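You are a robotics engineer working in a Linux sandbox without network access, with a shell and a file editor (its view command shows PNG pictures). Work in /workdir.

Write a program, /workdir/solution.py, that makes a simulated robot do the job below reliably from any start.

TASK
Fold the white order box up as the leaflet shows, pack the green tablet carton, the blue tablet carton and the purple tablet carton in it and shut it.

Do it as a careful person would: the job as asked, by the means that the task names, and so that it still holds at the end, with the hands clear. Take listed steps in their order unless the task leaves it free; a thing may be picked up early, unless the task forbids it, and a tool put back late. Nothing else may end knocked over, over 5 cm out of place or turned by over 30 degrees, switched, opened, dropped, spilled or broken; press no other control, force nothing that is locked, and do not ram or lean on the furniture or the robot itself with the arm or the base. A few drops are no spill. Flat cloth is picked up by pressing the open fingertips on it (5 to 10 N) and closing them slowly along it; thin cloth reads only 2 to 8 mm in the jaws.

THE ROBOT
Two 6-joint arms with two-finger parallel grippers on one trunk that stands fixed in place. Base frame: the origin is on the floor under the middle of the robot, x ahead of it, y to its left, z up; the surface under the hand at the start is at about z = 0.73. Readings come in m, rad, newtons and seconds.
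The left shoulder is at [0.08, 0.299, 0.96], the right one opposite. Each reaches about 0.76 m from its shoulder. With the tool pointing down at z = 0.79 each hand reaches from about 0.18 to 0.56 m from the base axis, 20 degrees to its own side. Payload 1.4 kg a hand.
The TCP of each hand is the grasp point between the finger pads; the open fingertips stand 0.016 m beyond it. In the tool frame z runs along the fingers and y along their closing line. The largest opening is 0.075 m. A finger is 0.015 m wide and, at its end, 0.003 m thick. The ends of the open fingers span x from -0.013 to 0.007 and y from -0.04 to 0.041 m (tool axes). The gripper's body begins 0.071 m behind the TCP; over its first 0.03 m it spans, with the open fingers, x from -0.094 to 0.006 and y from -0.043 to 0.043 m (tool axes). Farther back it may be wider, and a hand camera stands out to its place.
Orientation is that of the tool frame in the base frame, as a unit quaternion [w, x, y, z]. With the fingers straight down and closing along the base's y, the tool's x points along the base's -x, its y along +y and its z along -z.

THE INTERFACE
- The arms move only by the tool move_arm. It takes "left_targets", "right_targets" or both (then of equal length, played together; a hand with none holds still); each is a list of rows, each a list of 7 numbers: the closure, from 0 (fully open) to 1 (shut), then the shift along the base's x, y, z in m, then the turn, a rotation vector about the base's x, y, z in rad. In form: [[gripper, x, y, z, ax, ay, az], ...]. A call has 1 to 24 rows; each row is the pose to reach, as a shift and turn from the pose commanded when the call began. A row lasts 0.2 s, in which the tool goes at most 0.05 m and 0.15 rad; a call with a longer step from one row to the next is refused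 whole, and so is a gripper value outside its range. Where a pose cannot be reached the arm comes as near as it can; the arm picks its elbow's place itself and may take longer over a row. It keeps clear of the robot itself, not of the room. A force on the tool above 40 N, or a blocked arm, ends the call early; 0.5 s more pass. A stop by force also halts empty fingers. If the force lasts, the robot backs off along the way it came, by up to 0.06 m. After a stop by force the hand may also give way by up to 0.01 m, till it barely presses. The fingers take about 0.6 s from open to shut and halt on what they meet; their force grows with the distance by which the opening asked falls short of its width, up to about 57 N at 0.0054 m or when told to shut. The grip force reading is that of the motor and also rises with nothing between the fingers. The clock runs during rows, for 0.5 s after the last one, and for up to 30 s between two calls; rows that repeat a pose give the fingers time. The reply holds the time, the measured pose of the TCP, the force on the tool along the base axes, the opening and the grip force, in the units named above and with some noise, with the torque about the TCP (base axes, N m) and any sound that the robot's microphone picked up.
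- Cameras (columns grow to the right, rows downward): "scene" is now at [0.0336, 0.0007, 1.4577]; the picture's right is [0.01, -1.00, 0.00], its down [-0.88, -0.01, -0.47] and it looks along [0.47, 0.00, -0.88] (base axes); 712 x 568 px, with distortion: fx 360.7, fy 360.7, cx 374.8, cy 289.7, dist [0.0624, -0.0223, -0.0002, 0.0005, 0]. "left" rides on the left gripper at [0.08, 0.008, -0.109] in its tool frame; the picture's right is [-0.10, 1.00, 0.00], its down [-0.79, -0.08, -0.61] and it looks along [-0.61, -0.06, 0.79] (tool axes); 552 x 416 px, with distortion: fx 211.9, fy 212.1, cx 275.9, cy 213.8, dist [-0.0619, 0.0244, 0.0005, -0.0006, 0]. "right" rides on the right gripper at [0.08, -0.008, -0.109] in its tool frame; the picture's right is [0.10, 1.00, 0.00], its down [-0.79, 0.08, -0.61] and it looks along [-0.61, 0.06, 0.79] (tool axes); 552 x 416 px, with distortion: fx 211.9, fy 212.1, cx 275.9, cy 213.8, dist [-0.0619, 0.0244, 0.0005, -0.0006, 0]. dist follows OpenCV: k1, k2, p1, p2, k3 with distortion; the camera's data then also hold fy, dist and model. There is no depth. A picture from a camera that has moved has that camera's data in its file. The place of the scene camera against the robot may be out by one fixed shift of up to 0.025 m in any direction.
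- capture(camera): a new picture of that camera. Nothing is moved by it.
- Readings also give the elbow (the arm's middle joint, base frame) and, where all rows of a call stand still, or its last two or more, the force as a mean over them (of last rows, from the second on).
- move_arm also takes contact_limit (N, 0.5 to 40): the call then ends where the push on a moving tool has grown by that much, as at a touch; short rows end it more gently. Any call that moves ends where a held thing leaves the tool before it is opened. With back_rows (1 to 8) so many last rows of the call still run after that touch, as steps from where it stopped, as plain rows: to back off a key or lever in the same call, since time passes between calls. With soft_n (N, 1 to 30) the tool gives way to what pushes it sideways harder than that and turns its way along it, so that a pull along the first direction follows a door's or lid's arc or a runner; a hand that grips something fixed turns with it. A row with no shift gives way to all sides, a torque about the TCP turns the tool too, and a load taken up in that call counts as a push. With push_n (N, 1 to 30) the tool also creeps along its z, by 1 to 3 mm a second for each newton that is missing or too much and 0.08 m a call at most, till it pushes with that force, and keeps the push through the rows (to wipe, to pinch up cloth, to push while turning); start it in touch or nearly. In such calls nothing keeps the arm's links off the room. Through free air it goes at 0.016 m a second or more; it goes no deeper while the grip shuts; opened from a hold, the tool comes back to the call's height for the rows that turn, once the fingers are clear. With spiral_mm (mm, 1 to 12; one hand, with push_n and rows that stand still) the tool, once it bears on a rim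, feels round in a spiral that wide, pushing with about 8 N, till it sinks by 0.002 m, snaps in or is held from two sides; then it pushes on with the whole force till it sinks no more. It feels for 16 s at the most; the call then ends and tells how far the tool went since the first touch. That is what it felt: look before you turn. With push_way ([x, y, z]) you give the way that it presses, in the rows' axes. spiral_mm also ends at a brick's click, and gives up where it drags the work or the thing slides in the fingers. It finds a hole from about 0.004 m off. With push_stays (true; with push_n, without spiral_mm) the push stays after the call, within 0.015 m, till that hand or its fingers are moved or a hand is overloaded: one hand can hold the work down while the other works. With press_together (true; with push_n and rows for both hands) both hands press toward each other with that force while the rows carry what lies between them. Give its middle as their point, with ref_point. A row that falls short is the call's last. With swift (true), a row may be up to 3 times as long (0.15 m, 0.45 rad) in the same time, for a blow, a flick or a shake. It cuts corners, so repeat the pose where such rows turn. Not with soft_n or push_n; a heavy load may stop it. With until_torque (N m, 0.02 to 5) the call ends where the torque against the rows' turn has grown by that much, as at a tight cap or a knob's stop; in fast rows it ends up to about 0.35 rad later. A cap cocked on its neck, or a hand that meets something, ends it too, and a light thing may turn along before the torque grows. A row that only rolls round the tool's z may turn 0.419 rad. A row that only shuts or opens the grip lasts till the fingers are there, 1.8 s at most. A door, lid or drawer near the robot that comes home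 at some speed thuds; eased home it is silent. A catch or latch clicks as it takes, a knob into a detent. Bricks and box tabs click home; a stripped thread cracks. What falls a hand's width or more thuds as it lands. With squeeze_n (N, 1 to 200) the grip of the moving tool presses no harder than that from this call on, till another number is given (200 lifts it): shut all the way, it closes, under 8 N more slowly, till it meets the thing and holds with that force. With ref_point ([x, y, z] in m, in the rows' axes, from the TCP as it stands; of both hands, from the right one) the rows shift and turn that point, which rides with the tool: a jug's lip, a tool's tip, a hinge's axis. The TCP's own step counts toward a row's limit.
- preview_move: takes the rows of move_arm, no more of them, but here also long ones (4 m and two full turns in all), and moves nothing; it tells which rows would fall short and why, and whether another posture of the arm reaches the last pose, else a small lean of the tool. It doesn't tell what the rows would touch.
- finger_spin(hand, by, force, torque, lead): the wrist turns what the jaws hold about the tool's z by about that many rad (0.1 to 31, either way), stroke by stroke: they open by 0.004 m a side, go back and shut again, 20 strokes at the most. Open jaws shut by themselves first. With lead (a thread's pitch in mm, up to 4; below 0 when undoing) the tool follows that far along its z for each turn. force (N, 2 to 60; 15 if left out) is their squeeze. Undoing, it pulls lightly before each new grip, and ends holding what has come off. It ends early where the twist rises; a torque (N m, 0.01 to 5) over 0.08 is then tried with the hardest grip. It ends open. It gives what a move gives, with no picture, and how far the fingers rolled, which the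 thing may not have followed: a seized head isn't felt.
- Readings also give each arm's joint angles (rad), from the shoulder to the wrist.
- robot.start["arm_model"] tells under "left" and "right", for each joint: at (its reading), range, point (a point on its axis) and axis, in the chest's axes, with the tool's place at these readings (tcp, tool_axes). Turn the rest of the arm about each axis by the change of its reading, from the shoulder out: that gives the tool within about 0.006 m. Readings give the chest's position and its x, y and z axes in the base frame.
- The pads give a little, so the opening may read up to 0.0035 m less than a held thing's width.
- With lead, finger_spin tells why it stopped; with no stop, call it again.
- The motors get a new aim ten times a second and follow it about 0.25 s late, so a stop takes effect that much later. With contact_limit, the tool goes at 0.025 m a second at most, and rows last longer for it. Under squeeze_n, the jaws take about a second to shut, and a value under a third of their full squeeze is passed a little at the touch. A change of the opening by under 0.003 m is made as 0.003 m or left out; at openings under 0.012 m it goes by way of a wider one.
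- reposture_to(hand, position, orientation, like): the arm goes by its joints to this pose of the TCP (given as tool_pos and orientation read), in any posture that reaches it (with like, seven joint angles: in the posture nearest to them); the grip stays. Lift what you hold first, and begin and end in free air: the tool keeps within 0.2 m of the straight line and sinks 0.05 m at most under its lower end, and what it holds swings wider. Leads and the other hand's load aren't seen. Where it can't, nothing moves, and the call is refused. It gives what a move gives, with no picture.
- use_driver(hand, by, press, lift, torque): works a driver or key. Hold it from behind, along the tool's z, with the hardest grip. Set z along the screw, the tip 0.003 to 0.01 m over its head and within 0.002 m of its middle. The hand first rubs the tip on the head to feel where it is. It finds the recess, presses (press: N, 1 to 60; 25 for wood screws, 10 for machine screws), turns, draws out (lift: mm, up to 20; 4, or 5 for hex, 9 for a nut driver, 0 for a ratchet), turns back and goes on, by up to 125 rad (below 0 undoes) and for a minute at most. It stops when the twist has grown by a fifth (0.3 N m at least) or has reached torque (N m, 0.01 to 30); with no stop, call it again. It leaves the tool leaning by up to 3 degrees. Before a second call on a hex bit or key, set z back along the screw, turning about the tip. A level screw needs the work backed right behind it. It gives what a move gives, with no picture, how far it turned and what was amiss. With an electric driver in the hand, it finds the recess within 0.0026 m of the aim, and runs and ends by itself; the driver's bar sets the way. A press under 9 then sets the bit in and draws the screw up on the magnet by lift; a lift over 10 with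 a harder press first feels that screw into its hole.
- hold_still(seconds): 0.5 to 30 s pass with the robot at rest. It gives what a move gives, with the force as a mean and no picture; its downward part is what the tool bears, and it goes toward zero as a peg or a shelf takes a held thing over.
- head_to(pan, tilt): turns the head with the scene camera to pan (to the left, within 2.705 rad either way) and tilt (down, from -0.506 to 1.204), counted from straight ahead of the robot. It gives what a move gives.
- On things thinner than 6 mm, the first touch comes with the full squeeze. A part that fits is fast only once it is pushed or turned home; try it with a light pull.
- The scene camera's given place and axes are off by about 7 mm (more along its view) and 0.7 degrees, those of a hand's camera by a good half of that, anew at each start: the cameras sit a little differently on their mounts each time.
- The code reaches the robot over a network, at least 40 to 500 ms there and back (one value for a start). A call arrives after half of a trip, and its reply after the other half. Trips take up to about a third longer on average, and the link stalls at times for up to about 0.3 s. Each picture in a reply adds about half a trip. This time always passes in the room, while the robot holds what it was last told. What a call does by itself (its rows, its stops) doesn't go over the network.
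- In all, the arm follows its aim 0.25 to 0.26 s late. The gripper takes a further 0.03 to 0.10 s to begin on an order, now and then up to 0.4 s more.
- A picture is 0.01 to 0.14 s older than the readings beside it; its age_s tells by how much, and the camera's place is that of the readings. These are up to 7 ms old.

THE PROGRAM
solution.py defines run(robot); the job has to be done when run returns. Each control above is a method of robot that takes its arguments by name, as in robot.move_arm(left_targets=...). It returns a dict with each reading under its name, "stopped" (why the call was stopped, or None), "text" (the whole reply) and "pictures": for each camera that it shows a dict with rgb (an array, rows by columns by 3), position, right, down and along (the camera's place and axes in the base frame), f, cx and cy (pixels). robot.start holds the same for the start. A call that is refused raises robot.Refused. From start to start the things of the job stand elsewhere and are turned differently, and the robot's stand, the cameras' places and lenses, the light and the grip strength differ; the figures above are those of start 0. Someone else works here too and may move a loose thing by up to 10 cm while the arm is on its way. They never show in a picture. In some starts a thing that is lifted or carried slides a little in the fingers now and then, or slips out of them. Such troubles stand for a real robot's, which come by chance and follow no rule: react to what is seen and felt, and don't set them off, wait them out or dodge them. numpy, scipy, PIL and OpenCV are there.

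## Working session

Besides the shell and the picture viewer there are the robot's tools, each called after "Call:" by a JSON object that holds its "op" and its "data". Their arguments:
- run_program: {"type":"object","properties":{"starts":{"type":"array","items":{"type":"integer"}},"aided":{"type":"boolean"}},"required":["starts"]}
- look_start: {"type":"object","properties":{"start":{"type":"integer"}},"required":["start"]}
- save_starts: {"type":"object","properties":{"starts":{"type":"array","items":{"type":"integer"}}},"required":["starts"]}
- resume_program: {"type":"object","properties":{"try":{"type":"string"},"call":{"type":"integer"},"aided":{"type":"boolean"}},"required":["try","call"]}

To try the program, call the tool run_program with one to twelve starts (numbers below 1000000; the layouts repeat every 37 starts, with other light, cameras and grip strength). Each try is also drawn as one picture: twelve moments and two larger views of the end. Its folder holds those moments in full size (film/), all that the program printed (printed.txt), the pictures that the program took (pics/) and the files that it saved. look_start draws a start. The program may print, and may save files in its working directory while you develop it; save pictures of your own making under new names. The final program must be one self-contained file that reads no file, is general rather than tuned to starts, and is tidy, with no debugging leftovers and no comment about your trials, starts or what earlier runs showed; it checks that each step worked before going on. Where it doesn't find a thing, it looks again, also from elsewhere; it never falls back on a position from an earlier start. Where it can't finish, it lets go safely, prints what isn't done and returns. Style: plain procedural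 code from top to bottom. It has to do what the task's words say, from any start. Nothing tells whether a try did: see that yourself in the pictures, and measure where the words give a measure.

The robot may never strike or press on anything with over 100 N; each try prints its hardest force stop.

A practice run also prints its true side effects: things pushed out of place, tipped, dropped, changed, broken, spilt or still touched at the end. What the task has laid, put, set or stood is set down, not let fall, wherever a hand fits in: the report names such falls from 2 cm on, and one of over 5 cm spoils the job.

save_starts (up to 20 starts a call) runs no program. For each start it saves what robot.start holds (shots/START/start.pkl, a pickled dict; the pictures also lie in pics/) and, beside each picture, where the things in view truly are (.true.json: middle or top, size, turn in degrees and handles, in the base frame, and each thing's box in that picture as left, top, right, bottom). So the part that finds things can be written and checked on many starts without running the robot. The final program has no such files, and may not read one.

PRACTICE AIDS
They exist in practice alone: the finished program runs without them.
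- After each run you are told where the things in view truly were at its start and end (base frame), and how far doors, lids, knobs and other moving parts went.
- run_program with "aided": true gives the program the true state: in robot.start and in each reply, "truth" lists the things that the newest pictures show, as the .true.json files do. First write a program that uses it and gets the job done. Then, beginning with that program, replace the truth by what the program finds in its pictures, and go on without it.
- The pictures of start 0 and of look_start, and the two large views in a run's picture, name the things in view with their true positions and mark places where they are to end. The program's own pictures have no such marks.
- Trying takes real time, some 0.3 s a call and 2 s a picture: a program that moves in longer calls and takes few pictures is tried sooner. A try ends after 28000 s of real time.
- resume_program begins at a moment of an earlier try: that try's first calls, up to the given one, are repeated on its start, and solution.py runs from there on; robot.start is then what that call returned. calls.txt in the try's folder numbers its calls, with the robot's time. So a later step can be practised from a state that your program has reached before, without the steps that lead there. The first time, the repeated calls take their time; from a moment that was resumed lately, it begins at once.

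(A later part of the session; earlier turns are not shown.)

```bash
cd /workdir && cat c1.py
```

```text
"""Fold the white order box, pack the three tablet cartons in it and shut it."""
import re
from contextlib import suppress
from types import SimpleNamespace

import cv2
import numpy as np
from scipy import ndimage, sparse
from scipy.sparse.csgraph import dijkstra
from scipy.spatial.transform import Rotation

S = SimpleNamespace()          # everything that the program knows at the moment
HANDS = ('left', 'right')
TABLE = 0.73
UP = np.array([0, 0, 1.0])


class Stuck(Exception):
    """The job can't go on; the text says what isn't done."""


class Halted(Exception):
    """A move ended before its last waypoint."""


class Moved(Exception):
    """A thing isn't where it was, so the plan has to be made anew."""


def sind(a):
    return np.sin(np.radians(a))


def cosd(a):
    return np.cos(np.radians(a))


def dot(a, b):
    return (a * b).sum(-1)


def turn(vector):
    return Rotation.from_rotvec(vector).as_matrix()


def turn_vector(R):
    return Rotation.from_matrix(R).as_rotvec()


def about(axis, degrees):
    return turn(np.multiply.outer(np.radians(degrees), axis))


def wrap(degrees):
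    return (degrees + 180) % 360 - 180


def other(hand):
    return HANDS[1 - HANDS.index(hand)]


# ---------------------------------------------------------------- the arms

SHOULDER = {'left': np.array([0.06, 0.3, 0.96]), 'right': np.array([0.06, -0.3, 0.96])}
UPPER_ARM, FOREARM, ELBOW_BEND, HAND_LINK = 0.264, np.hypot(0.06, 0.245), np.arctan2(0.06, 0.245), 0.074
WRIST = np.array([0.044, 0, 0.1662])       # from the wrist to the TCP, tool axes
TIP = np.array([0, 0, 0.016])
DOWN = np.diag([-1.0, 1, -1])
JOINT_LOW = np.array([-2.5, -1.536, 0.3, -1.536, -1.536, -2.06])
JOINT_HIGH = np.array([2.5, 2.06, 3.05, 1.536, 1.536, 2.06])
JOINT_STIFFNESS = np.array([80, 80, 80, 10, 10, 10.0])
FARTHEST_LEAD = 0.095                      # an arm that stays farther behind its command counts as blocked
OPEN = 75.0                                # jaw openings are in mm


def joints_for(hand, p, R):
    """The six joint angles that put the TCP at p, R (any number of poses at once)."""
    z = R[..., 2]
    wrist = p - R @ WRIST - SHOULDER[hand]
    swing = np.arctan2(wrist[..., 1], wrist[..., 0])
    out = np.stack([np.cos(swing), np.sin(swing), 0 * swing], -1)
    pitch = np.arctan2(dot(z, out), z[..., 2]) % (2 * np.pi)
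    axis = np.cos(pitch)[..., None] * out - np.sin(pitch)[..., None] * UP
    far = dot(wrist, out) - 0.02 - HAND_LINK * np.sin(pitch)
    high = wrist[..., 2] - HAND_LINK * np.cos(pitch)
    bend = np.arccos(np.clip((far ** 2 + high ** 2 - UPPER_ARM ** 2 - FOREARM ** 2) / (2 * UPPER_ARM * FOREARM), -1, 1))
    lift = np.arctan2(far, high) - np.arctan2(FOREARM * np.sin(bend), UPPER_ARM + FOREARM * np.cos(bend))
    elbow = bend + ELBOW_BEND
    sideways = -np.arcsin(np.clip(dot(z, np.cross(UP, out)), -1, 1))
    roll = np.arctan2(dot(R[..., 0], np.cross(z, axis)), dot(R[..., 0], axis))
    return np.stack([swing, lift, elbow, pitch - lift - elbow, sideways, roll], -1)


def pose_for(hand, q):
    """The TCP's position, axes and Jacobian at the joint angles q."""
    q = np.moveaxis(q, -1, 0)[..., None]
    out = np.concatenate([np.cos(q[0]), np.sin(q[0]), 0 * q[0]], -1)
    side = np.cross(UP, out)
    pitch = q[1] + q[2] + q[3]
    upper, fore, link, axis = (np.sin(a) * out + np.cos(a) * UP
                               for a in (q[1], q[1] + q[2] - ELBOW_BEND, pitch, pitch + np.pi / 2))
    z = np.cos(q[4]) * link - np.sin(q[4]) * side
    x = np.cos(q[5]) * axis + np.sin(q[5]) * np.cross(z, axis)
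    R = np.stack([x, np.cross(z, x), z], -1)
    points = SHOULDER[hand] + np.cumsum([0 * out, 0.02 * out, UPPER_ARM * upper, FOREARM * fore, HAND_LINK * link, 0 * out], 0)
    p = points[5] + R @ WRIST
    axes = np.array([UP + 0 * out, side, side, side, axis, z])
    return p, R, np.moveaxis(np.concatenate([np.cross(axes, p - points), axes], -1), 0, -1)


def give(hand, q, load):
    """How far the soft joints yield when the tool pushes with the load (force and torque)."""
    return (load[..., None] * pose_for(hand, q)[2]).sum(-2) / JOINT_STIFFNESS


def joint_margin(q):
    return np.minimum((q - JOINT_LOW) * [1, 1, 0.25, 1, 1, 1], JOINT_HIGH - q).min(-1)


def spheres(hand, p, R, jaws=OPEN):
    """Centres and radii of spheres that cover the fingers (the first six), the hand and the forearm."""
    y = jaws / 2000
    own = [(x, s * (y + dy), z, r) for x, dy, z, r in
           ((-0.001, 0.002, 0.009, 0.008), (-0.012, 0.005, -0.015, 0.016), (-0.028, 0.004, -0.05, 0.028)) for s in (1, -1)]
    own += [(x, s * 0.02, -0.09, 0.032) for x in (-0.068, -0.02) for s in (1, -1)]
    own = np.array(own + [(-0.044, 0, -0.125, 0.036), (-0.044, 0, -0.166, 0.04), (0.085, 0, -0.118, 0.032), (0.035, 0, -0.115, 0.022)])
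    centres = p[..., None, :] + np.einsum('...ij,kj->...ki', R, own[:, :3])
    q = joints_for(hand, p, R)
    out = np.stack([np.cos(q[..., 0]), np.sin(q[..., 0]), 0 * q[..., 0]], -1)
    pitch = q[..., 1:4].sum(-1)
    link, axis, fore = (np.sin(a)[..., None] * out + np.cos(a)[..., None] * UP
                        for a in (pitch, pitch + np.pi / 2, q[..., 1] + q[..., 2] - ELBOW_BEND))
    wrist = centres[..., 11, :]
    arm = [wrist - 0.04 * axis] + [wrist - HAND_LINK * link - back * fore for back in (0, 0.06, 0.12, 0.18)]
    return np.concatenate([centres, np.stack(arm, -2)], -2), np.r_[own[:, 3], 0.038, 0.042, 0.04, 0.04, 0.04]


def gap(first, second):
    (a, ra), (b, rb) = first, second
    return (np.linalg.norm(a[..., :, None, :] - b[..., None, :, :], axis=-1) - ra[:, None] - rb).min((-1, -2))


def read_pose(hand):
    R = Rotation.from_quat(np.roll(S.reply[hand + '_orientation'], -1)).as_matrix()
    return np.array(S.reply[hand + '_tool_pos']), R


def read_joints(hand):
    return joints_for(hand, *read_pose(hand))


def joint_error(hand):
    """How far the joints truly are from their readings, as far as the pictures have told."""
    return S.mean[ARM[hand]].reshape(2, 6).sum(0)


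def pose(hand):
    return pose_for(hand, read_joints(hand) + joint_error(hand))[:2]


def opening(hand):
    return S.reply[hand + '_grip_width'] * 1000


def waypoint(point, R, jaws, force=(0, 0, 0), at=TIP):
    """The tool's point `at` is to be at `point` and to push with `force` there."""
    lever = R @ at
    return SimpleNamespace(p=point - lever, R=R, jaws=jaws, load=np.r_[force, np.cross(lever, force)])


def changed(w, **new):
    return SimpleNamespace(**{**vars(w), **new})


def forget_aim(hand):
    S.sent[hand] = read_pose(hand)
    S.last_q[hand] = read_joints(hand)
    p, R = pose(hand)
    S.aim[hand] = changed(S.aim[hand], p=p, R=R, load=np.zeros(6))


def steps_between(a, b, count):
    swing = turn_vector(b.R @ a.R.T)
    return [changed(b, p=a.p + (b.p - a.p) * k, R=turn(swing * k) @ a.R, load=a.load + (b.load - a.load) * k)
            for k in np.arange(1, count + 1) / count]


def step_count(a, b, step, swing, push=np.inf):
    load = np.linalg.norm((b.load - a.load) * [1, 1, 0.6, 10, 10, 10])
    return 1 + int(max(np.linalg.norm(b.p - a.p) / step, np.linalg.norm(turn_vector(b.R @ a.R.T)) / swing, load / push))


def command_for(hand, w):
    """The pose to ask for so that the soft joints bring the tool to w and push as w says."""
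    q = joints_for(hand, w.p, w.R) - joint_error(hand)
    S.heading[hand] = np.clip(S.heading[hand] + (q - S.last_q[hand]) / 0.001, -1, 1)
    S.last_q[hand] = q
    sag, friction = S.lag[hand].T
    lead = give(hand, q, w.load)
    lead *= FARTHEST_LEAD / max(np.linalg.norm(pose_for(hand, q)[2][:3] @ lead), FARTHEST_LEAD)
    q = q + sag + friction * S.heading[hand] + lead
    p, R = pose_for(hand, np.clip(q, JOINT_LOW + 0.005, JOINT_HIGH - 0.005))[:2]
    return changed(w, p=p, R=R, aim=w)


def learn_lag(hand, before):
    """After a free move: update each joint's sag and friction from how far it stayed behind."""
    q, asked = read_joints(hand), joints_for(hand, *S.sent[hand])
    for j, heading in enumerate(S.heading[hand]):
        P = S.lag_cov[hand][j] = S.lag_cov[hand][j] + np.diag([0.0015, 0.001]) ** 2
        if abs(heading) > 0.99 and ((q[j] - before[j]) * heading > 0.002 or (S.last_q[hand][j] - q[j]) * heading > 0):
            H = np.array([1, heading])
            gain = P @ H / (H @ P @ H + 0.002 ** 2)
            S.lag[hand][j] = np.clip(S.lag[hand][j] + gain * (asked[j] - q[j] - H @ S.lag[hand][j]), [-0.025, 0], [0.025, 0.035])
            S.lag_cov[hand][j] = P - np.outer(gain, H @ P)


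def rows_for(hand, path, step, swing):
    """The poses to ask for on the way through the waypoints; each knows the waypoints that are still to come."""
    aim, rows = S.aim[hand], [changed(S.aim[hand], p=S.sent[hand][0], R=S.sent[hand][1])]
    for i, target in enumerate(path):
        for w in steps_between(aim, target, step_count(aim, target, step, swing, 4)):
            asked = changed(command_for(hand, w), to_come=path[i:])
            rows += steps_between(rows[-1], asked, step_count(rows[-1], asked, 0.048, 0.145))
        aim = target
    return rows[1:]


def go(hand, *path, step=0.025, swing=0.1, free=False, **options):
    """Lead a hand through the waypoints; `free` says that it touches nothing and may fall short on the way."""
    before, rows, breaks = read_joints(hand), rows_for(hand, path, step, swing), 0
    while rows:
        call, rows, (p, R) = rows[:24], rows[24:], S.sent[hand]
        targets = [np.r_[np.clip(1 - w.jaws / OPEN, 0, 1), w.p - p, turn_vector(w.R @ R.T)].tolist() for w in call]
        S.reply = S.robot.move_arm(**{hand + '_targets': targets}, **options)
        S.clicks += S.reply['text'].count('click')
        S.sent[hand], S.aim[hand] = (call[-1].p, call[-1].R), call[-1].aim
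        stop = S.reply['stopped']
        if stop or 'out of reach' in S.reply['text']:
            holding, breaks = S.aim[other(hand)], breaks + 1
            for each in HANDS if stop else [hand]:
                forget_aim(each)
            if stop and 'left the tool' in stop and call[-1].jaws > 0 and breaks < 4:
                # Card that only lay between the open jaws has slid on: both hands take up their work again.
                rows = call[int(re.search(r'\d+', stop)[0]) - 1:]
                if holding.load.any():
                    go(other(hand), holding)
            elif stop or not free or breaks > 3:
                raise Halted(stop or 'out of reach')
            rows = rows and rows_for(hand, rows[0].to_come, step, swing)
    if free and not breaks and read_joints(hand)[2] > 0.8 and np.linalg.norm(S.reply[hand + '_contact_force']) < 6.5:
        learn_lag(hand, before)


def wait(seconds=0.5):
    S.reply = S.robot.hold_still(seconds=seconds)
    S.clicks += S.reply['text'].count('click')


def settle(hand, tolerance=0.0015):
    """Take out what the joints' friction left of the last free move."""
    for _ in range(2):
        if np.linalg.norm(pose(hand)[0] - S.aim[hand].p) > tolerance:
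            S.last_q[hand] = read_joints(hand)
            go(hand, S.aim[hand], free=True)


def raised(w, height, **new):
    return changed(w, p=w.p + height * UP, load=np.zeros(6), **new)


def come_down(hand, *path):
    """A free move that ends close over something: the last stretch is slow, so that a touch is soft."""
    go(hand, *path[:-1], raised(path[-1], 0.016), free=True)
    settle(hand, 0.004)
    go(hand, path[-1], step=0.007, free=True)
```

```bash
cd /workdir && cat c4.py
```

```text
# ---------------------------------------------------------------- getting about

ORIGIN = np.zeros(3)
REST = {hand: np.array([1.25 * s, -0.1, 1.85, 1.3, 0, 0]) for hand, s in zip(HANDS, (1, -1))}
ENOUGH, AMPLE = 0.1, 0.24         # comfort, counted like a joint's distance from its limit in rad


def tool_axes(z, x):
    x = x - z * dot(x, z)[..., None]
    x = x / np.linalg.norm(x, axis=-1, keepdims=True)
    return np.stack([x, np.cross(z, x), z], -1)


def from_plate(centres, radii):
    """How far spheres keep from the plate that the arms stand on."""
    return (np.stack([centres[..., 0] - 0.17, centres[..., 2] - 0.89, abs(centres[..., 1]) - 0.44]) - radii).max(0)


def comfort(hand, p, R, load):
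    """The least room that the joints and the arm have along each of many paths (rows of poses)."""
    q = joints_for(hand, p, R)
    least = joint_margin(q).min(-1)
    rows = least > 0.05
    least[~rows] -= 1
    p, R, q, load = p[rows], R[rows], q[rows], np.broadcast_to(load, q.shape)[rows]
    centres, radii = spheres(hand, p, R, 60)
    room = np.minimum(from_plate(centres, radii), look_up(S.room, centres) - radii) - 0.012
    room = np.minimum(room, 2 * (carton_distance(centres) - radii)).min(-1)
    room = np.minimum(room, (centres[..., 2] - radii - TABLE - 0.01)[..., 6:].min(-1))
    footing = look_up(S.footing, centres[..., :2, :]).min(-1) + (load[..., 2] > -5)
    # Under a hard press, a light push to the side comes out right only across the arm's plane.
    across = abs(load[..., 1] * np.cos(q[..., 0]) - load[..., 0] * np.sin(q[..., 0]))
    feel = np.where((load[..., 2] < -16) & load[..., :2].any(-1), 0.01 + 0.04 * across, 1)
    spare = np.min([5 * room, 5 * footing, feel, joint_margin(q + give(hand, q, load))], 0)
    least[rows] = np.minimum(least[rows], ENOUGH + spare.min(-1))
    return least


def ease(paths, places):
    """The comfort of the hands' paths, laid out round the origin, when moved to each of the places (x, y, turn)."""
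    places = np.reshape(places, (-1, 3))
    T = about(UP, places[:, 2])[:, None]
    least = np.full(len(places), 1.0)
    for hand, path in paths.items():
        rows = least > 0.05
        p, R, load = (np.array([getattr(w, part) for w in path]) for part in ('p', 'R', 'load'))
        p = (T[rows] @ p[..., None])[..., 0] + places[rows, None] * [1, 1, 0]
        load = (T[rows, None] @ load.reshape(-1, 2, 3, 1)).reshape(*p.shape[:2], 6)
        least[rows] = np.minimum(least[rows], comfort(hand, p, T[rows] @ R, load))
    return least


def box_points(box):
    """Points all over the box's panels."""
    corners = panel_corners(box)
    return np.vstack([c.mean(0) + (np.vstack([c, (c + np.roll(c, 1, 0)) / 2]) - c.mean(0)) * share for c in corners for share in (1, 0.5)])


def joint_route(hand, *stops):
    """The TCP's poses on the way through the stops, which are joint angles."""
    q = np.vstack([np.linspace(a, b, 2 + int(abs(b - a).max() / 0.13))[1:] for a, b in zip(stops, stops[1:])])
    return pose_for(hand, np.vstack([stops[0], q]))[:2]


def travel(hand, goal):
    """Bring a free hand to the goal by the lowest route that keeps clear of everything."""
    def lifted(w, height):
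        w = raised(w, max(0, height - (w.p + w.R @ TIP)[2]))
        nearer = w.p + np.outer(np.arange(0, 0.3, 0.02), (SHOULDER[hand] - w.p) * [1, 1, 0])
        q = joints_for(hand, nearer, w.R[None])
        return np.clip(q[np.argmax(np.minimum(joint_margin(q), 0.1))], JOINT_LOW + 0.06, JOINT_HIGH - 0.06)

    def room_on(route):
        centres, radii = spheres(hand, *route)
        box = box_points(S.mean[BOX])
        return min((look_up(S.room, centres) - radii).min(), from_plate(centres, radii).min() + 0.02,
                   gap((centres, radii), spheres(other(hand), *pose(other(hand)))).min(),
                   gap((centres, radii), (box, np.zeros(len(box)))).min(), 0.025)

    if step_count(S.aim[hand], goal, 0.04, 0.3) > 1:
        ends = [(lifted(S.aim[hand], height), lifted(goal, height)) for height in (0.82, 0.86, 0.9, 0.94)]
        routes = [joint_route(hand, a, b) for a, b in ends]
        routes += [joint_route(hand, a, np.r_[a[0], REST[hand][1:]], np.r_[b[0], REST[hand][1:]], b) for a, b in ends[::2]]
        rooms = np.array([room_on(route) for route in routes])
        path = [changed(raised(goal, 0), p=p, R=R) for p, R in zip(*routes[np.argmax(rooms > rooms.max() - 0.004)])]
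        if rooms.max() < 0.01: note('tight travel', hand, rooms.round(3))  #dev
        go(hand, changed(path[0], jaws=S.aim[hand].jaws), *path[1:], goal, step=0.04, swing=0.14, free=True, squeeze_n=200)
    else:
        go(hand, goal, free=True, squeeze_n=200)
    if np.linalg.norm(pose(hand)[0] - goal.p) > 0.04:
        raise Halted


def at_rest(hand):
    return abs(read_joints(hand) - REST[hand]).max() < 0.25


def rest(*hands):
    for hand in hands:
        if not at_rest(hand):
            travel(hand, waypoint(*pose_for(hand, REST[hand])[:2], OPEN, at=ORIGIN))


def let_go(hand):
    """After a halt: set a held carton down, open the jaws and draw the hand back along its fingers."""
    for attempt in range(4):
        try:
            forget_aim(hand)
            if S.aim[hand].jaws == 0 and opening(hand) > 30 and attempt == 0:
                go(hand, raised(S.aim[hand], TABLE + TIP[2] + 0.01 - S.aim[hand].p[2]), step=0.008)
                forget_aim(hand)
            here = changed(S.aim[hand], jaws=min(opening(hand) + 25, OPEN) if opening(hand) > 1.5 else 0)
            go(hand, here, here, changed(here, p=here.p + 0.015 * UP - 0.035 * here.R[:, 2]), squeeze_n=200)
            return
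        except Halted:
            pass


def let_go_of_all():
    for hand in sorted(HANDS, key=lambda hand: abs(S.aim[hand].load[2])):
        if not at_rest(hand):
            let_go(hand)
    loosen(0.01, 3)


def side_views():
    """Pictures of the table from the scene camera and then from the hands, one after the other."""
    rest(*HANDS)
    yield picture('scene')
    for hand in HANDS:
        for share in (1, 0.3, -0.4):
            travel(hand, waypoint(*pose_for(hand, REST[hand] * [share, 1, 1, 1, 1, 1])[:2], OPEN, at=ORIGIN))
            yield picture(hand)
        rest(hand)


def find_box():
    """Look for the box all over the table."""
    for view in side_views():
        expect(slice(0, 3), S.mean[:3], [0.3, 0.3, 180])
        view = look(view, reach=0.32, turns=range(-180, 180, 4))
        if view:
            return view
    raise Stuck("the box can't be seen")


def see_box(hand, unsure=None):
    if not look(picture(hand), unsure):
        find_box()
        raise Moved


def approach(hand, goal, unsure=None):
    """Bring a hand near the box and make sure that the box is still there."""
    before = S.mean[:3].copy()
    travel(hand, goal)
    see_box(hand, unsure)
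    if apart(before, S.mean) > 0.03:
        raise Moved


def crease_frame(box, crease, way, facing):
    """A vertical plane across a crease: its origin, the way outward, and the way to the hand's camera."""
    out = about(UP, box[2]) @ np.array([*way, 0])
    return SimpleNamespace(origin=on_box(box, *crease, 0), out=out, along=facing * np.cross(UP, out))


def straddle(frame, r, z, tilt, jaws, finger=0, force=(0, 0), bears=None, squeeze=0):
    """The jaws across a crease, with one fingertip (1 outer, -1 inner) r mm outward and z mm over the table.

    A positive tilt leans the hand inward. The force (outward, up) acts on that fingertip, or at `bears`
    between the two; the jaws are told to shut by `squeeze` mm more than they can.
    """
    R = tool_axes(sind(tilt) * frame.out - cosd(tilt) * UP, frame.along)
    half = R[:, 1] * np.sign(R[:, 1] @ frame.out) * jaws / 2000
    middle = frame.origin + (r * frame.out + z * UP) / 1000 - finger * half
    lever = (finger if bears is None else bears) * half
    return waypoint(middle + lever, R, jaws - squeeze, force[0] * frame.out + force[1] * UP, TIP + lever @ R)


def fingertip(hand, frame, finger):
    """Where one fingertip is in a crease's plane (mm outward, mm up)."""
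    p, R = pose(hand)
    tip = p + R @ TIP + finger * R[:, 1] * np.sign(R[:, 1] @ frame.out) * opening(hand) / 2000 - frame.origin
    return np.array([tip @ frame.out, tip[2]]) * 1000


def grip(hand, w, force):
    """Shut the jaws at the waypoint and tell how far apart they stay."""
    go(hand, changed(w, jaws=0), squeeze_n=force)
    wait(1)
    note('grip', round(opening(hand), 1))  #dev
    return opening(hand)


# ---------------------------------------------------------------- dragging a thing with a fingertip

def leaning_axes(hand, points):
    """The hand's axes for pressing on the points; it leans the more the farther they are."""
    back = (SHOULDER[hand] - points) * [1, 1, 0]
    far = np.linalg.norm(back, axis=-1, keepdims=True)
    lean = np.interp(far, (0.38, 0.53, 0.66), (0, 30, 50))
    return tool_axes(-sind(lean) * back / far - cosd(lean) * UP, np.cross(UP, back) * np.sign(SHOULDER[hand][1]))


def drag_ease(hand, points, R=None):
    """How well the hand presses on each of the points, or on one point with each of the axes R."""
    R = (leaning_axes(hand, points) if R is None else R)[:, None].repeat(2, 1)
    return comfort(hand, points[..., None, :] + [[0, 0, 0], [0, 0, 0.06]] - R @ TIP, R, np.array([0, 0, -6.0, 0, 0, 0]))


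def over_point(hand, point):
    return waypoint(point + 0.07 * UP, leaning_axes(hand, point), OPEN)


def drag(hand, points, axes):
    """Press the shut fingers on the first point and draw what lies under them through the others."""
    first, last = waypoint(points[0], axes[0], 0), waypoint(points[-1], axes[-1], 0)
    come_down(hand, *[raised(first, 0.07)] * 2, raised(first, 0.008))
    ahead = np.gradient(points, axis=0)
    pulls = 3.5 * ahead / (np.linalg.norm(ahead, axis=1, keepdims=True) + 1e-9)
    pulls[-1] = 0
    go(hand, first, waypoint(points[0], first.R, 0, -6 * UP),
       *[waypoint(point, R, 0, pull - 6 * UP) for point, R, pull in zip(points, axes, pulls)], step=0.01)
    go(hand, last, raised(last, 0.07), raised(last, 0.07, jaws=OPEN))


# ---------------------------------------------------------------- bringing the box to where a job can be done

WALLS = {'right side': ((86.5, 0), (1, 0)), 'left side': ((-86.5, 0), (-1, 0)), 'front wall': ((0, -53), (0, -1))}
BALANCE = (0, 44, 3)       # the point by which the flat blank is dragged


def wall_grip(box, name, facing, z, jaws, r=0):
    return straddle(crease_frame(box, *WALLS[name], facing), r, z, 0, jaws)


def grip_outline(hand, name, facing):
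    return {hand: [wall_grip(ORIGIN, name, facing, z, 45) for z in (17, 60)]}


def from_here(places):
    """A planned row of places, made to begin where the box truly is."""
    return places + np.linspace(1, 0, len(places))[:, None] * (S.mean[:3] - places[0])


def slide_box(hand, name, facing, places=None):
    """Take the box by a standing wall, which sets that wall upright, and slide it through the places."""
    lean, z = 20 * cosd(angle(name)), 24 if S.packed else 17
    approach(hand, wall_grip(S.mean[BOX], name, facing, 60, OPEN, lean))
    box = S.mean[:3].copy()
    places = [box] if places is None else from_here(places)
    come_down(hand, wall_grip(box, name, facing, 60, 45, lean), wall_grip(box, name, facing, z, 45, lean))
    held = 1 < grip(hand, wall_grip(box, name, facing, z, 0), 40) < 14
    if held:
        box = places[-1]
        go(hand, *[wall_grip(place, name, facing, z + 1, 0) for place in places], wall_grip(box, name, facing, z, 0), step=0.015)
    go(hand, *[wall_grip(box, name, facing, z, 45, lean)] * 3, wall_grip(box, name, facing, 60, 45, lean),
       wall_grip(box, name, facing, 60, OPEN, lean), squeeze_n=200)
    expect(slice(0, 3), box, [0.006, 0.006, 3])
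    if held and 'front' not in S.done:
        expect(FOLD[name], 82, 2)
        S.done.add('upright ' + name)
    see_box(hand)


def drag_box(hand, places):
    approach(hand, over_point(hand, on_box(places[0], *BALANCE)))
    points = np.array([on_box(place, *BALANCE) for place in from_here(places)])
    drag(hand, points, leaning_axes(hand, points))
    expect(slice(0, 3), places[-1], [0.015, 0.015, 8])
    see_box(hand)


def spread_out(points, places):
    """Points given for the box at the origin, with the box at each of the places."""
    return points @ about(UP, -places[:, 2]) + places[:, None] * [1, 1, 0]


def from_edge(places):
    """How much farther from the table's edge the box would lie at each place than it has to."""
    spine = spread_out(np.array([on_box(ORIGIN, 0, y, 0) for y in (0, 70, 150)]), places)
    return (look_up(S.footing, spine) - [0.035, 0.035, -0.035]).min(1)


def lying_ease(places):
    """How well the box would lie at each place: on the table and clear of other things."""
    points = box_points(np.r_[ORIGIN, S.mean[3:17]])
    points = spread_out(points[np.unique((points[:, :2] / 0.02).round(), axis=0, return_index=True)[1]], places)
    room = np.minimum(np.minimum(look_up(S.room, points), carton_distance(points)) - 0.01, points[..., 0] - 0.12).min(1)
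    return ENOUGH + 5 * np.minimum(room, from_edge(places))


def way(job, action, arguments, paths, turn=None):
    """One way of doing a job: what to call, the hands' paths round the box, and about how the box has to be turned."""
    return SimpleNamespace(job=job, action=action, arguments=arguments, paths=paths, turn=turn, tries=0)


def way_ease(way, places):
    value = np.zeros(len(places))
    rows = abs(wrap(places[:, 2] - way.turn)) < 35 if way.turn is not None else value == 0
    value[rows] = ease(way.paths, places[rows])
    return value


def lack(value):
    return np.where(value > ENOUGH, np.maximum(AMPLE - value, 0) / (AMPLE - ENOUGH), np.inf)


def first_leg(ways):
    """The first leg of the cheapest trip to a place where one of the ways is open.

    Gives how to hold the box and the places to lead it through, or None if it had best stay.
    """
    axes = [at + 0.02 * np.arange(min(int((low - at) / 0.02), 0) - 1, max(int((high - at) / 0.02), 0) + 2)
            for at, low, high in zip(S.mean, (0.24, -0.3), (0.6, 0.3))]
    grid = np.stack(np.meshgrid(*axes, S.mean[2] + np.arange(0, 360, 15), indexing='ij'), -1)
    places, number = grid.reshape(-1, 3), np.arange(grid.size // 3).reshape(grid.shape[:3])
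    start = abs(places - S.mean[:3]).sum(1).argmin()
    lying = lying_ease(places)
    lying += np.maximum(ENOUGH + 0.05 - lying[start], 0) * (np.linalg.norm((places - S.mean[:3])[:, :2], axis=1) < 0.09)
    allowed = np.intersect1d(np.flatnonzero(lying > ENOUGH), number[1:-1, 1:-1])

    holds = [(hand, name, facing) for hand in HANDS for name in WALLS if angle(name) > 50 and (name in S.done or 'front' in S.done)
             for facing in (1, -1) if name == 'front wall' or angle('back wall') < 40] + [(hand, None, None) for hand in HANDS if not S.packed]
    edges = []
    for layer, (hand, name, facing) in enumerate(holds, 1):
        cost = np.full(len(places), np.inf)
        value = (ease(grip_outline(hand, name, facing), places[allowed]) if name else
                 drag_ease(hand, spread_out(on_box(ORIGIN, *BALANCE)[None], places[allowed])[:, 0]))
        cost[allowed] = (0.4 if name else 1) * (1 + 2 * lack(value + 0.02) + 2 * lack(lying[allowed]))
        held, offset = np.flatnonzero(cost < np.inf), layer * len(places)
        edges += [(held, held + offset, cost[held] + (14 if name else 30)), (held + offset, held, cost[held])]
        for step in np.argwhere(np.ones((3, 3, 3))) - 1:
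            if step.any() and (name or not step[2]):
                beside = np.roll(number, step, (0, 1, 2)).ravel()[held]
                edges.append((held + offset, beside + offset, cost[beside] * np.linalg.norm(step)))
    source, target, cost = map(np.concatenate, zip(*edges))
    size = (len(holds) + 1) * len(places)
    graph = sparse.csr_matrix((cost[cost < np.inf], (source[cost < np.inf], target[cost < np.inf])), (size, size))
    cost, previous = dijkstra(graph, indices=start, return_predecessors=True)

    ends = np.flatnonzero(cost[:len(places)] < np.inf)
    lacks = {}
    for way in ways:
        lacks[way.job] = np.minimum(lacks.get(way.job, np.inf), lack(way_ease(way, places[ends])) + 0.3 * way.tries)
    lacks = np.array(list(lacks.values()))
    total = cost[ends] + 40 * lacks.min(0) + 8 * lack(lying[ends]) + np.minimum(40 * lacks, 22).sum(0) - np.minimum(40 * lacks.min(0), 22)
    total += 3000 * np.maximum(-from_edge(places[ends]), 0)
    if total.min() == np.inf:
        raise Stuck('there is no room for the ' + ways[0].job)
    route = [ends[total.argmin()]]
    while route[0] != start:
        route.insert(0, previous[route[0]])
    note('plan', ways[0].job, round(total.min()), places[route[-1]].round(2), 'legs', sum(n < len(places) for n in route) - 1)  #dev
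    if len(route) > 1:
        leg = places[np.array(route[1:[node < len(places) for node in route].index(True, 1)]) % len(places)]
        leg[:, 2] = np.unwrap(leg[:, 2], period=360)
        for _ in range(2):
            leg[1:-1] = (leg[:-2] + 2 * leg[1:-1] + leg[2:]) / 4
        return holds[route[1] // len(places) - 1], leg


def bring(ways):
    """Give the best of the ways if the box lies well for it; else move the box one leg on and raise Moved."""
    place = S.mean[None, :3]
    values = np.array([way_ease(way, place)[0] for way in ways])
    lacks = lack(values) + [0.3 * way.tries for way in ways]
    leg = first_leg(ways) if lacks.min() > 0.35 or from_edge(place) < 0 else None
    if not leg:
        best = ways[np.argmin(lacks - 0.1 * values)]
        note('way', best.arguments, way_ease(best, place).round(2))  #dev
        return best
    (hand, name, facing), places = leg
    note('leg', hand, name and name + '.', facing, places[-1].round(2))  #dev
    rest(other(hand))
    if name:
        slide_box(hand, name, facing, places)
    else:
        drag_box(hand, places)
    raise Moved


def keep_trying(step, tries, complaint):
    """Repeat a step until it tells that its job is done."""
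    for _ in range(tries):
        try:
            if step():
                return
        except Moved:
            pass
        except Halted:
            let_go_of_all()
    raise Stuck(complaint)


def work_through(ways, what):
    """Do each of the jobs that the ways stand for, until it is seen to be done."""
    def step():
        if not jobs <= S.done:
            way = bring([way for way in ways if way.job not in S.done])
            way.tries += 1
            rest(*[hand for hand in HANDS if hand not in way.paths])
            if way.action(*way.arguments):
                S.done.add(way.job)
        return jobs <= S.done

    jobs = {way.job for way in ways}
    keep_trying(step, 10 + 6 * len(jobs), f"the {what} didn't stay folded")
```

```bash
cd /workdir && grep -a -A1 '!!' runs/080_start140/log.txt runs/080_start146/log.txt | cut -c1-700; cat dev.py | head -150
```

```text
runs/080_start140/log.txt:   !! 425 seat_tabs  ['heard: click, click']
runs/080_start140/log.txt-      eased 2 90/81/100 S88/88 E90/90
--
runs/080_start140/log.txt:   !! 749 lift_lid  ["left hand out of reach, approached as far as the arm can: row 1 (row 1: the arm can't take that pose from this posture; short by 0.0 m and 0.052 rad)"]
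runs/080_start140/log.txt-      bands 79
--
runs/080_start146/log.txt:   !! 388 seat_tabs  ['heard: click, click']
runs/080_start146/log.txt-      eased 2 90/81/100 S88/88 E90/90
--
runs/080_start146/log.txt:   !! 633 lift_lid  ["left hand out of reach, approached as far as the arm can: row 1 (row 1: the arm can't take that pose from this posture; short by 0.0 m and 0.052 rad)"]
runs/080_start146/log.txt-      bands 293
import sys, pickle, time, traceback, zlib
np.set_printoptions(precision=4,suppress=True,linewidth=200,legacy='1.25')
OUT=open('log.txt','w'); LOG=[]; TRUTH={}; RESUME=None; UNTIL=99; SIMT=2400
#RES
AB=dict(zip(NAMES[1:],'Rs Ls Rfe Lfe Rbe Lbe fw wt iw bw lid Rw Lw fl'.split()))
def log(*a): print(*a,file=OUT,flush=True)
def tr(n): return tr('wall top')+tr('inner wall') if n=='hem' else round(TRUTH[n]['now']) if n in TRUTH else 0
def tangles(): return ' '.join(f'{a}{tr(n)}' for n,a in AB.items() if abs(tr(n))>1)
def note(*a): log('     ',*[f'{AB.get(x,x)}={tr(x)}' if isinstance(x,str) and (x in AB or x=='hem') else x for x in a])
def front_truth(): return '%d/%d/%d S%d/%d E%d/%d'%tuple(tr(n) for n in('front wall','wall top','inner wall','right side','left side','right front ear','left front ear'))
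def lid_truth():
    if not TRUTH: return ''
    S.robot.capture(camera='scene'); b=TRUTH['box']
    return ' '.join(f'{a}{tr(n)}' for n,a in AB.items() if a in('bw','lid','fl'))+' %s'%np.r_[(b['centre'][:2]-S.mean[:2])@about(UP,S.mean[2])[:2,:2]*1000,b['tilt']].round()
def carton_error(name,p):
    t=TRUTH.get(name+' tablet carton'); return np.r_[(p[:2]-t['centre'][:2])*1000,wrap(p[2]-t['yaw']),t['foot_top_z'][1]*1000-747].round() if t else p.round(3)
def snap(): return zlib.compress(pickle.dumps({k:({h:np.float16(x-x.max()) for h,x in v.items()} if k=='mount_score' else np.float16(np.minimum(v,.2)) if k=='room' else v) for k,v in vars(S).items() if k not in('robot','reply')}))
def mark(tag): LOG.append(dict(what='mark',tag=tag,t=S.reply['t'],call=S.robot.n,snap=snap(),truth=dict(TRUTH))); log('== MARK',tag,'call',S.robot.n,'t',round(S.reply['t']),S.mean[:3].round(2),tangles())
class Spy:
    def __init__(s,r): s.r=r; s.start=r.start; s.Refused=r.Refused; s.n=0; s.last=None; s.take(r.start)
    def take(s,r):
        for t in r.get('truth') or []: TRUTH[t['name'].replace('white order box','').strip() or 'box']=t
    def __getattr__(s,name):
        def call(**k):
            if S.reply['t']>SIMT and not getattr(Spy,'late',0): Spy.late=1; raise KeyboardInterrupt('time')
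            r=getattr(s.r,name)(**k); s.n+=1; s.take(r)
            LOG.append(dict(what=name,call=s.n,args=k,tr={n:tr(n) for n in AB},box=TRUTH.get('box'),**{a:b for a,b in r.items() if a not in('pictures','truth')}))
            if name=='capture': LOG[-1]['pic']={a:b for a,b in r['pictures'][k['camera']].items() if a!='rgb'}
            if name=='move_arm':
                extra=[l[:150] for l in r['text'].split('\n') if not l.startswith(('stops so far','stopped','t:','left_','right_','chest','head','left joints','right joints'))]
                msg=((r['stopped'] or '')[:90],extra)
                if (msg[0] and 'left the tool' not in msg[0] or extra) and str(msg)[:50]!=s.last: log('   !!',s.n,[f.name for f in traceback.extract_stack() if f.name not in('call','go')][-1],*msg)
                s.last=str(msg)[:50]
            return r
        return call
_cf=command_for
def command_for(hand,w):
    q=joints_for(hand,w.p,w.R)-joint_error(hand)
    if joint_margin(q)<-.03 and getattr(Spy,'warned',-99)<S.robot.n-15: Spy.warned=S.robot.n; log('   RANGE',S.robot.n,hand,q.round(2))
    return _cf(hand,w)
_look=look
def look(view,*a,**k):
    pre=(S.mean.copy(),S.cov.copy()); v0={x:getattr(view,x) for x in('at','R','pivot','link','camera')}; v=_look(view,*a,**k); b=TRUTH.get('box')
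    err='' if not b else '%s'%np.r_[(S.mean[:2]-b['centre'][:2])*1000,wrap(S.mean[2]-b['yaw'])].round(); un=a[0] if a and a[0] else {}
    log('  look',S.robot.n,view.camera[0],'q%.2f'%S.quality,err or S.mean[:3].round(3),' '.join(f'{s}{angle(n):.0f}'+(f'/{tr(n)}' if b else '') for n,s in AB.items() if n in un or ('hem' in un and s in('wt','iw')) or (b and abs(angle(n)-tr(n))>7)))
    LOG.append(dict(what='look',call=S.robot.n,a=a,k=k,pre=pre,post=S.mean.copy(),q=S.quality,view0=v0,view=v and {x:getattr(v,x) for x in('at','R','pivot')},truth=dict(TRUTH)))
    return v
_fc=find_carton
def find_carton(view,*a):
    r=_fc(view,*a); LOG.append(dict(what='carton',call=S.robot.n,a=a,view={x:getattr(view,x) for x in('at','R','pivot','camera')},box=S.mean[BOX].copy(),r=r,q=S.quality,truth=dict(TRUTH))); return r
def stages():
    return [lambda: keep_trying(get_bearings,3,'bearings'), lambda: for_each_carton(park), lambda: work_through(flap_ways('right side', 'left side'),'sides'),
            lambda: work_through(ear_ways(),'ears'), lambda: work_through(flap_ways('wall top') + upright_ways(),'hem'), lambda: work_through(front_ways(),'front'),
            lambda: work_through(flap_ways('right lid wing', 'left lid wing', 'lid flap'),'wings'), lambda: for_each_carton(pack),
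            lambda: keep_trying(shut_box,20,'lid')]
def run(robot):
    wake(Spy(robot)); first=0
    global RESUME,SIMT
    if RESUME:
        RESUME=RESUME[min(RESUME,key=lambda t:abs(t-robot.start['t']))]; SIMT+=robot.start['t']
        d=pickle.loads(zlib.decompress(RESUME[0])); d['mount_score']={h:np.float64(x) for h,x in d['mount_score'].items()}; d['room']=np.float32(d['room']); vars(S).update(d); S.robot.n=RESUME[1]; TRUTH.update({**RESUME[2],**TRUTH}); first=RESUME[3]+1
    try:
        for i,f in enumerate(stages()):
            if first<=i<=UNTIL: f(); mark(i)
    except BaseException: log('Error '+' < '.join(f'{f.name}:{f.lineno}' for f in traceback.extract_tb(sys.exc_info()[2])[::-1][:6])+' '+repr(sys.exc_info()[1])[:200])
    finally: log('END',S.reply['t'],tangles()); pickle.dump(LOG,open('log.pkl','wb'))
```

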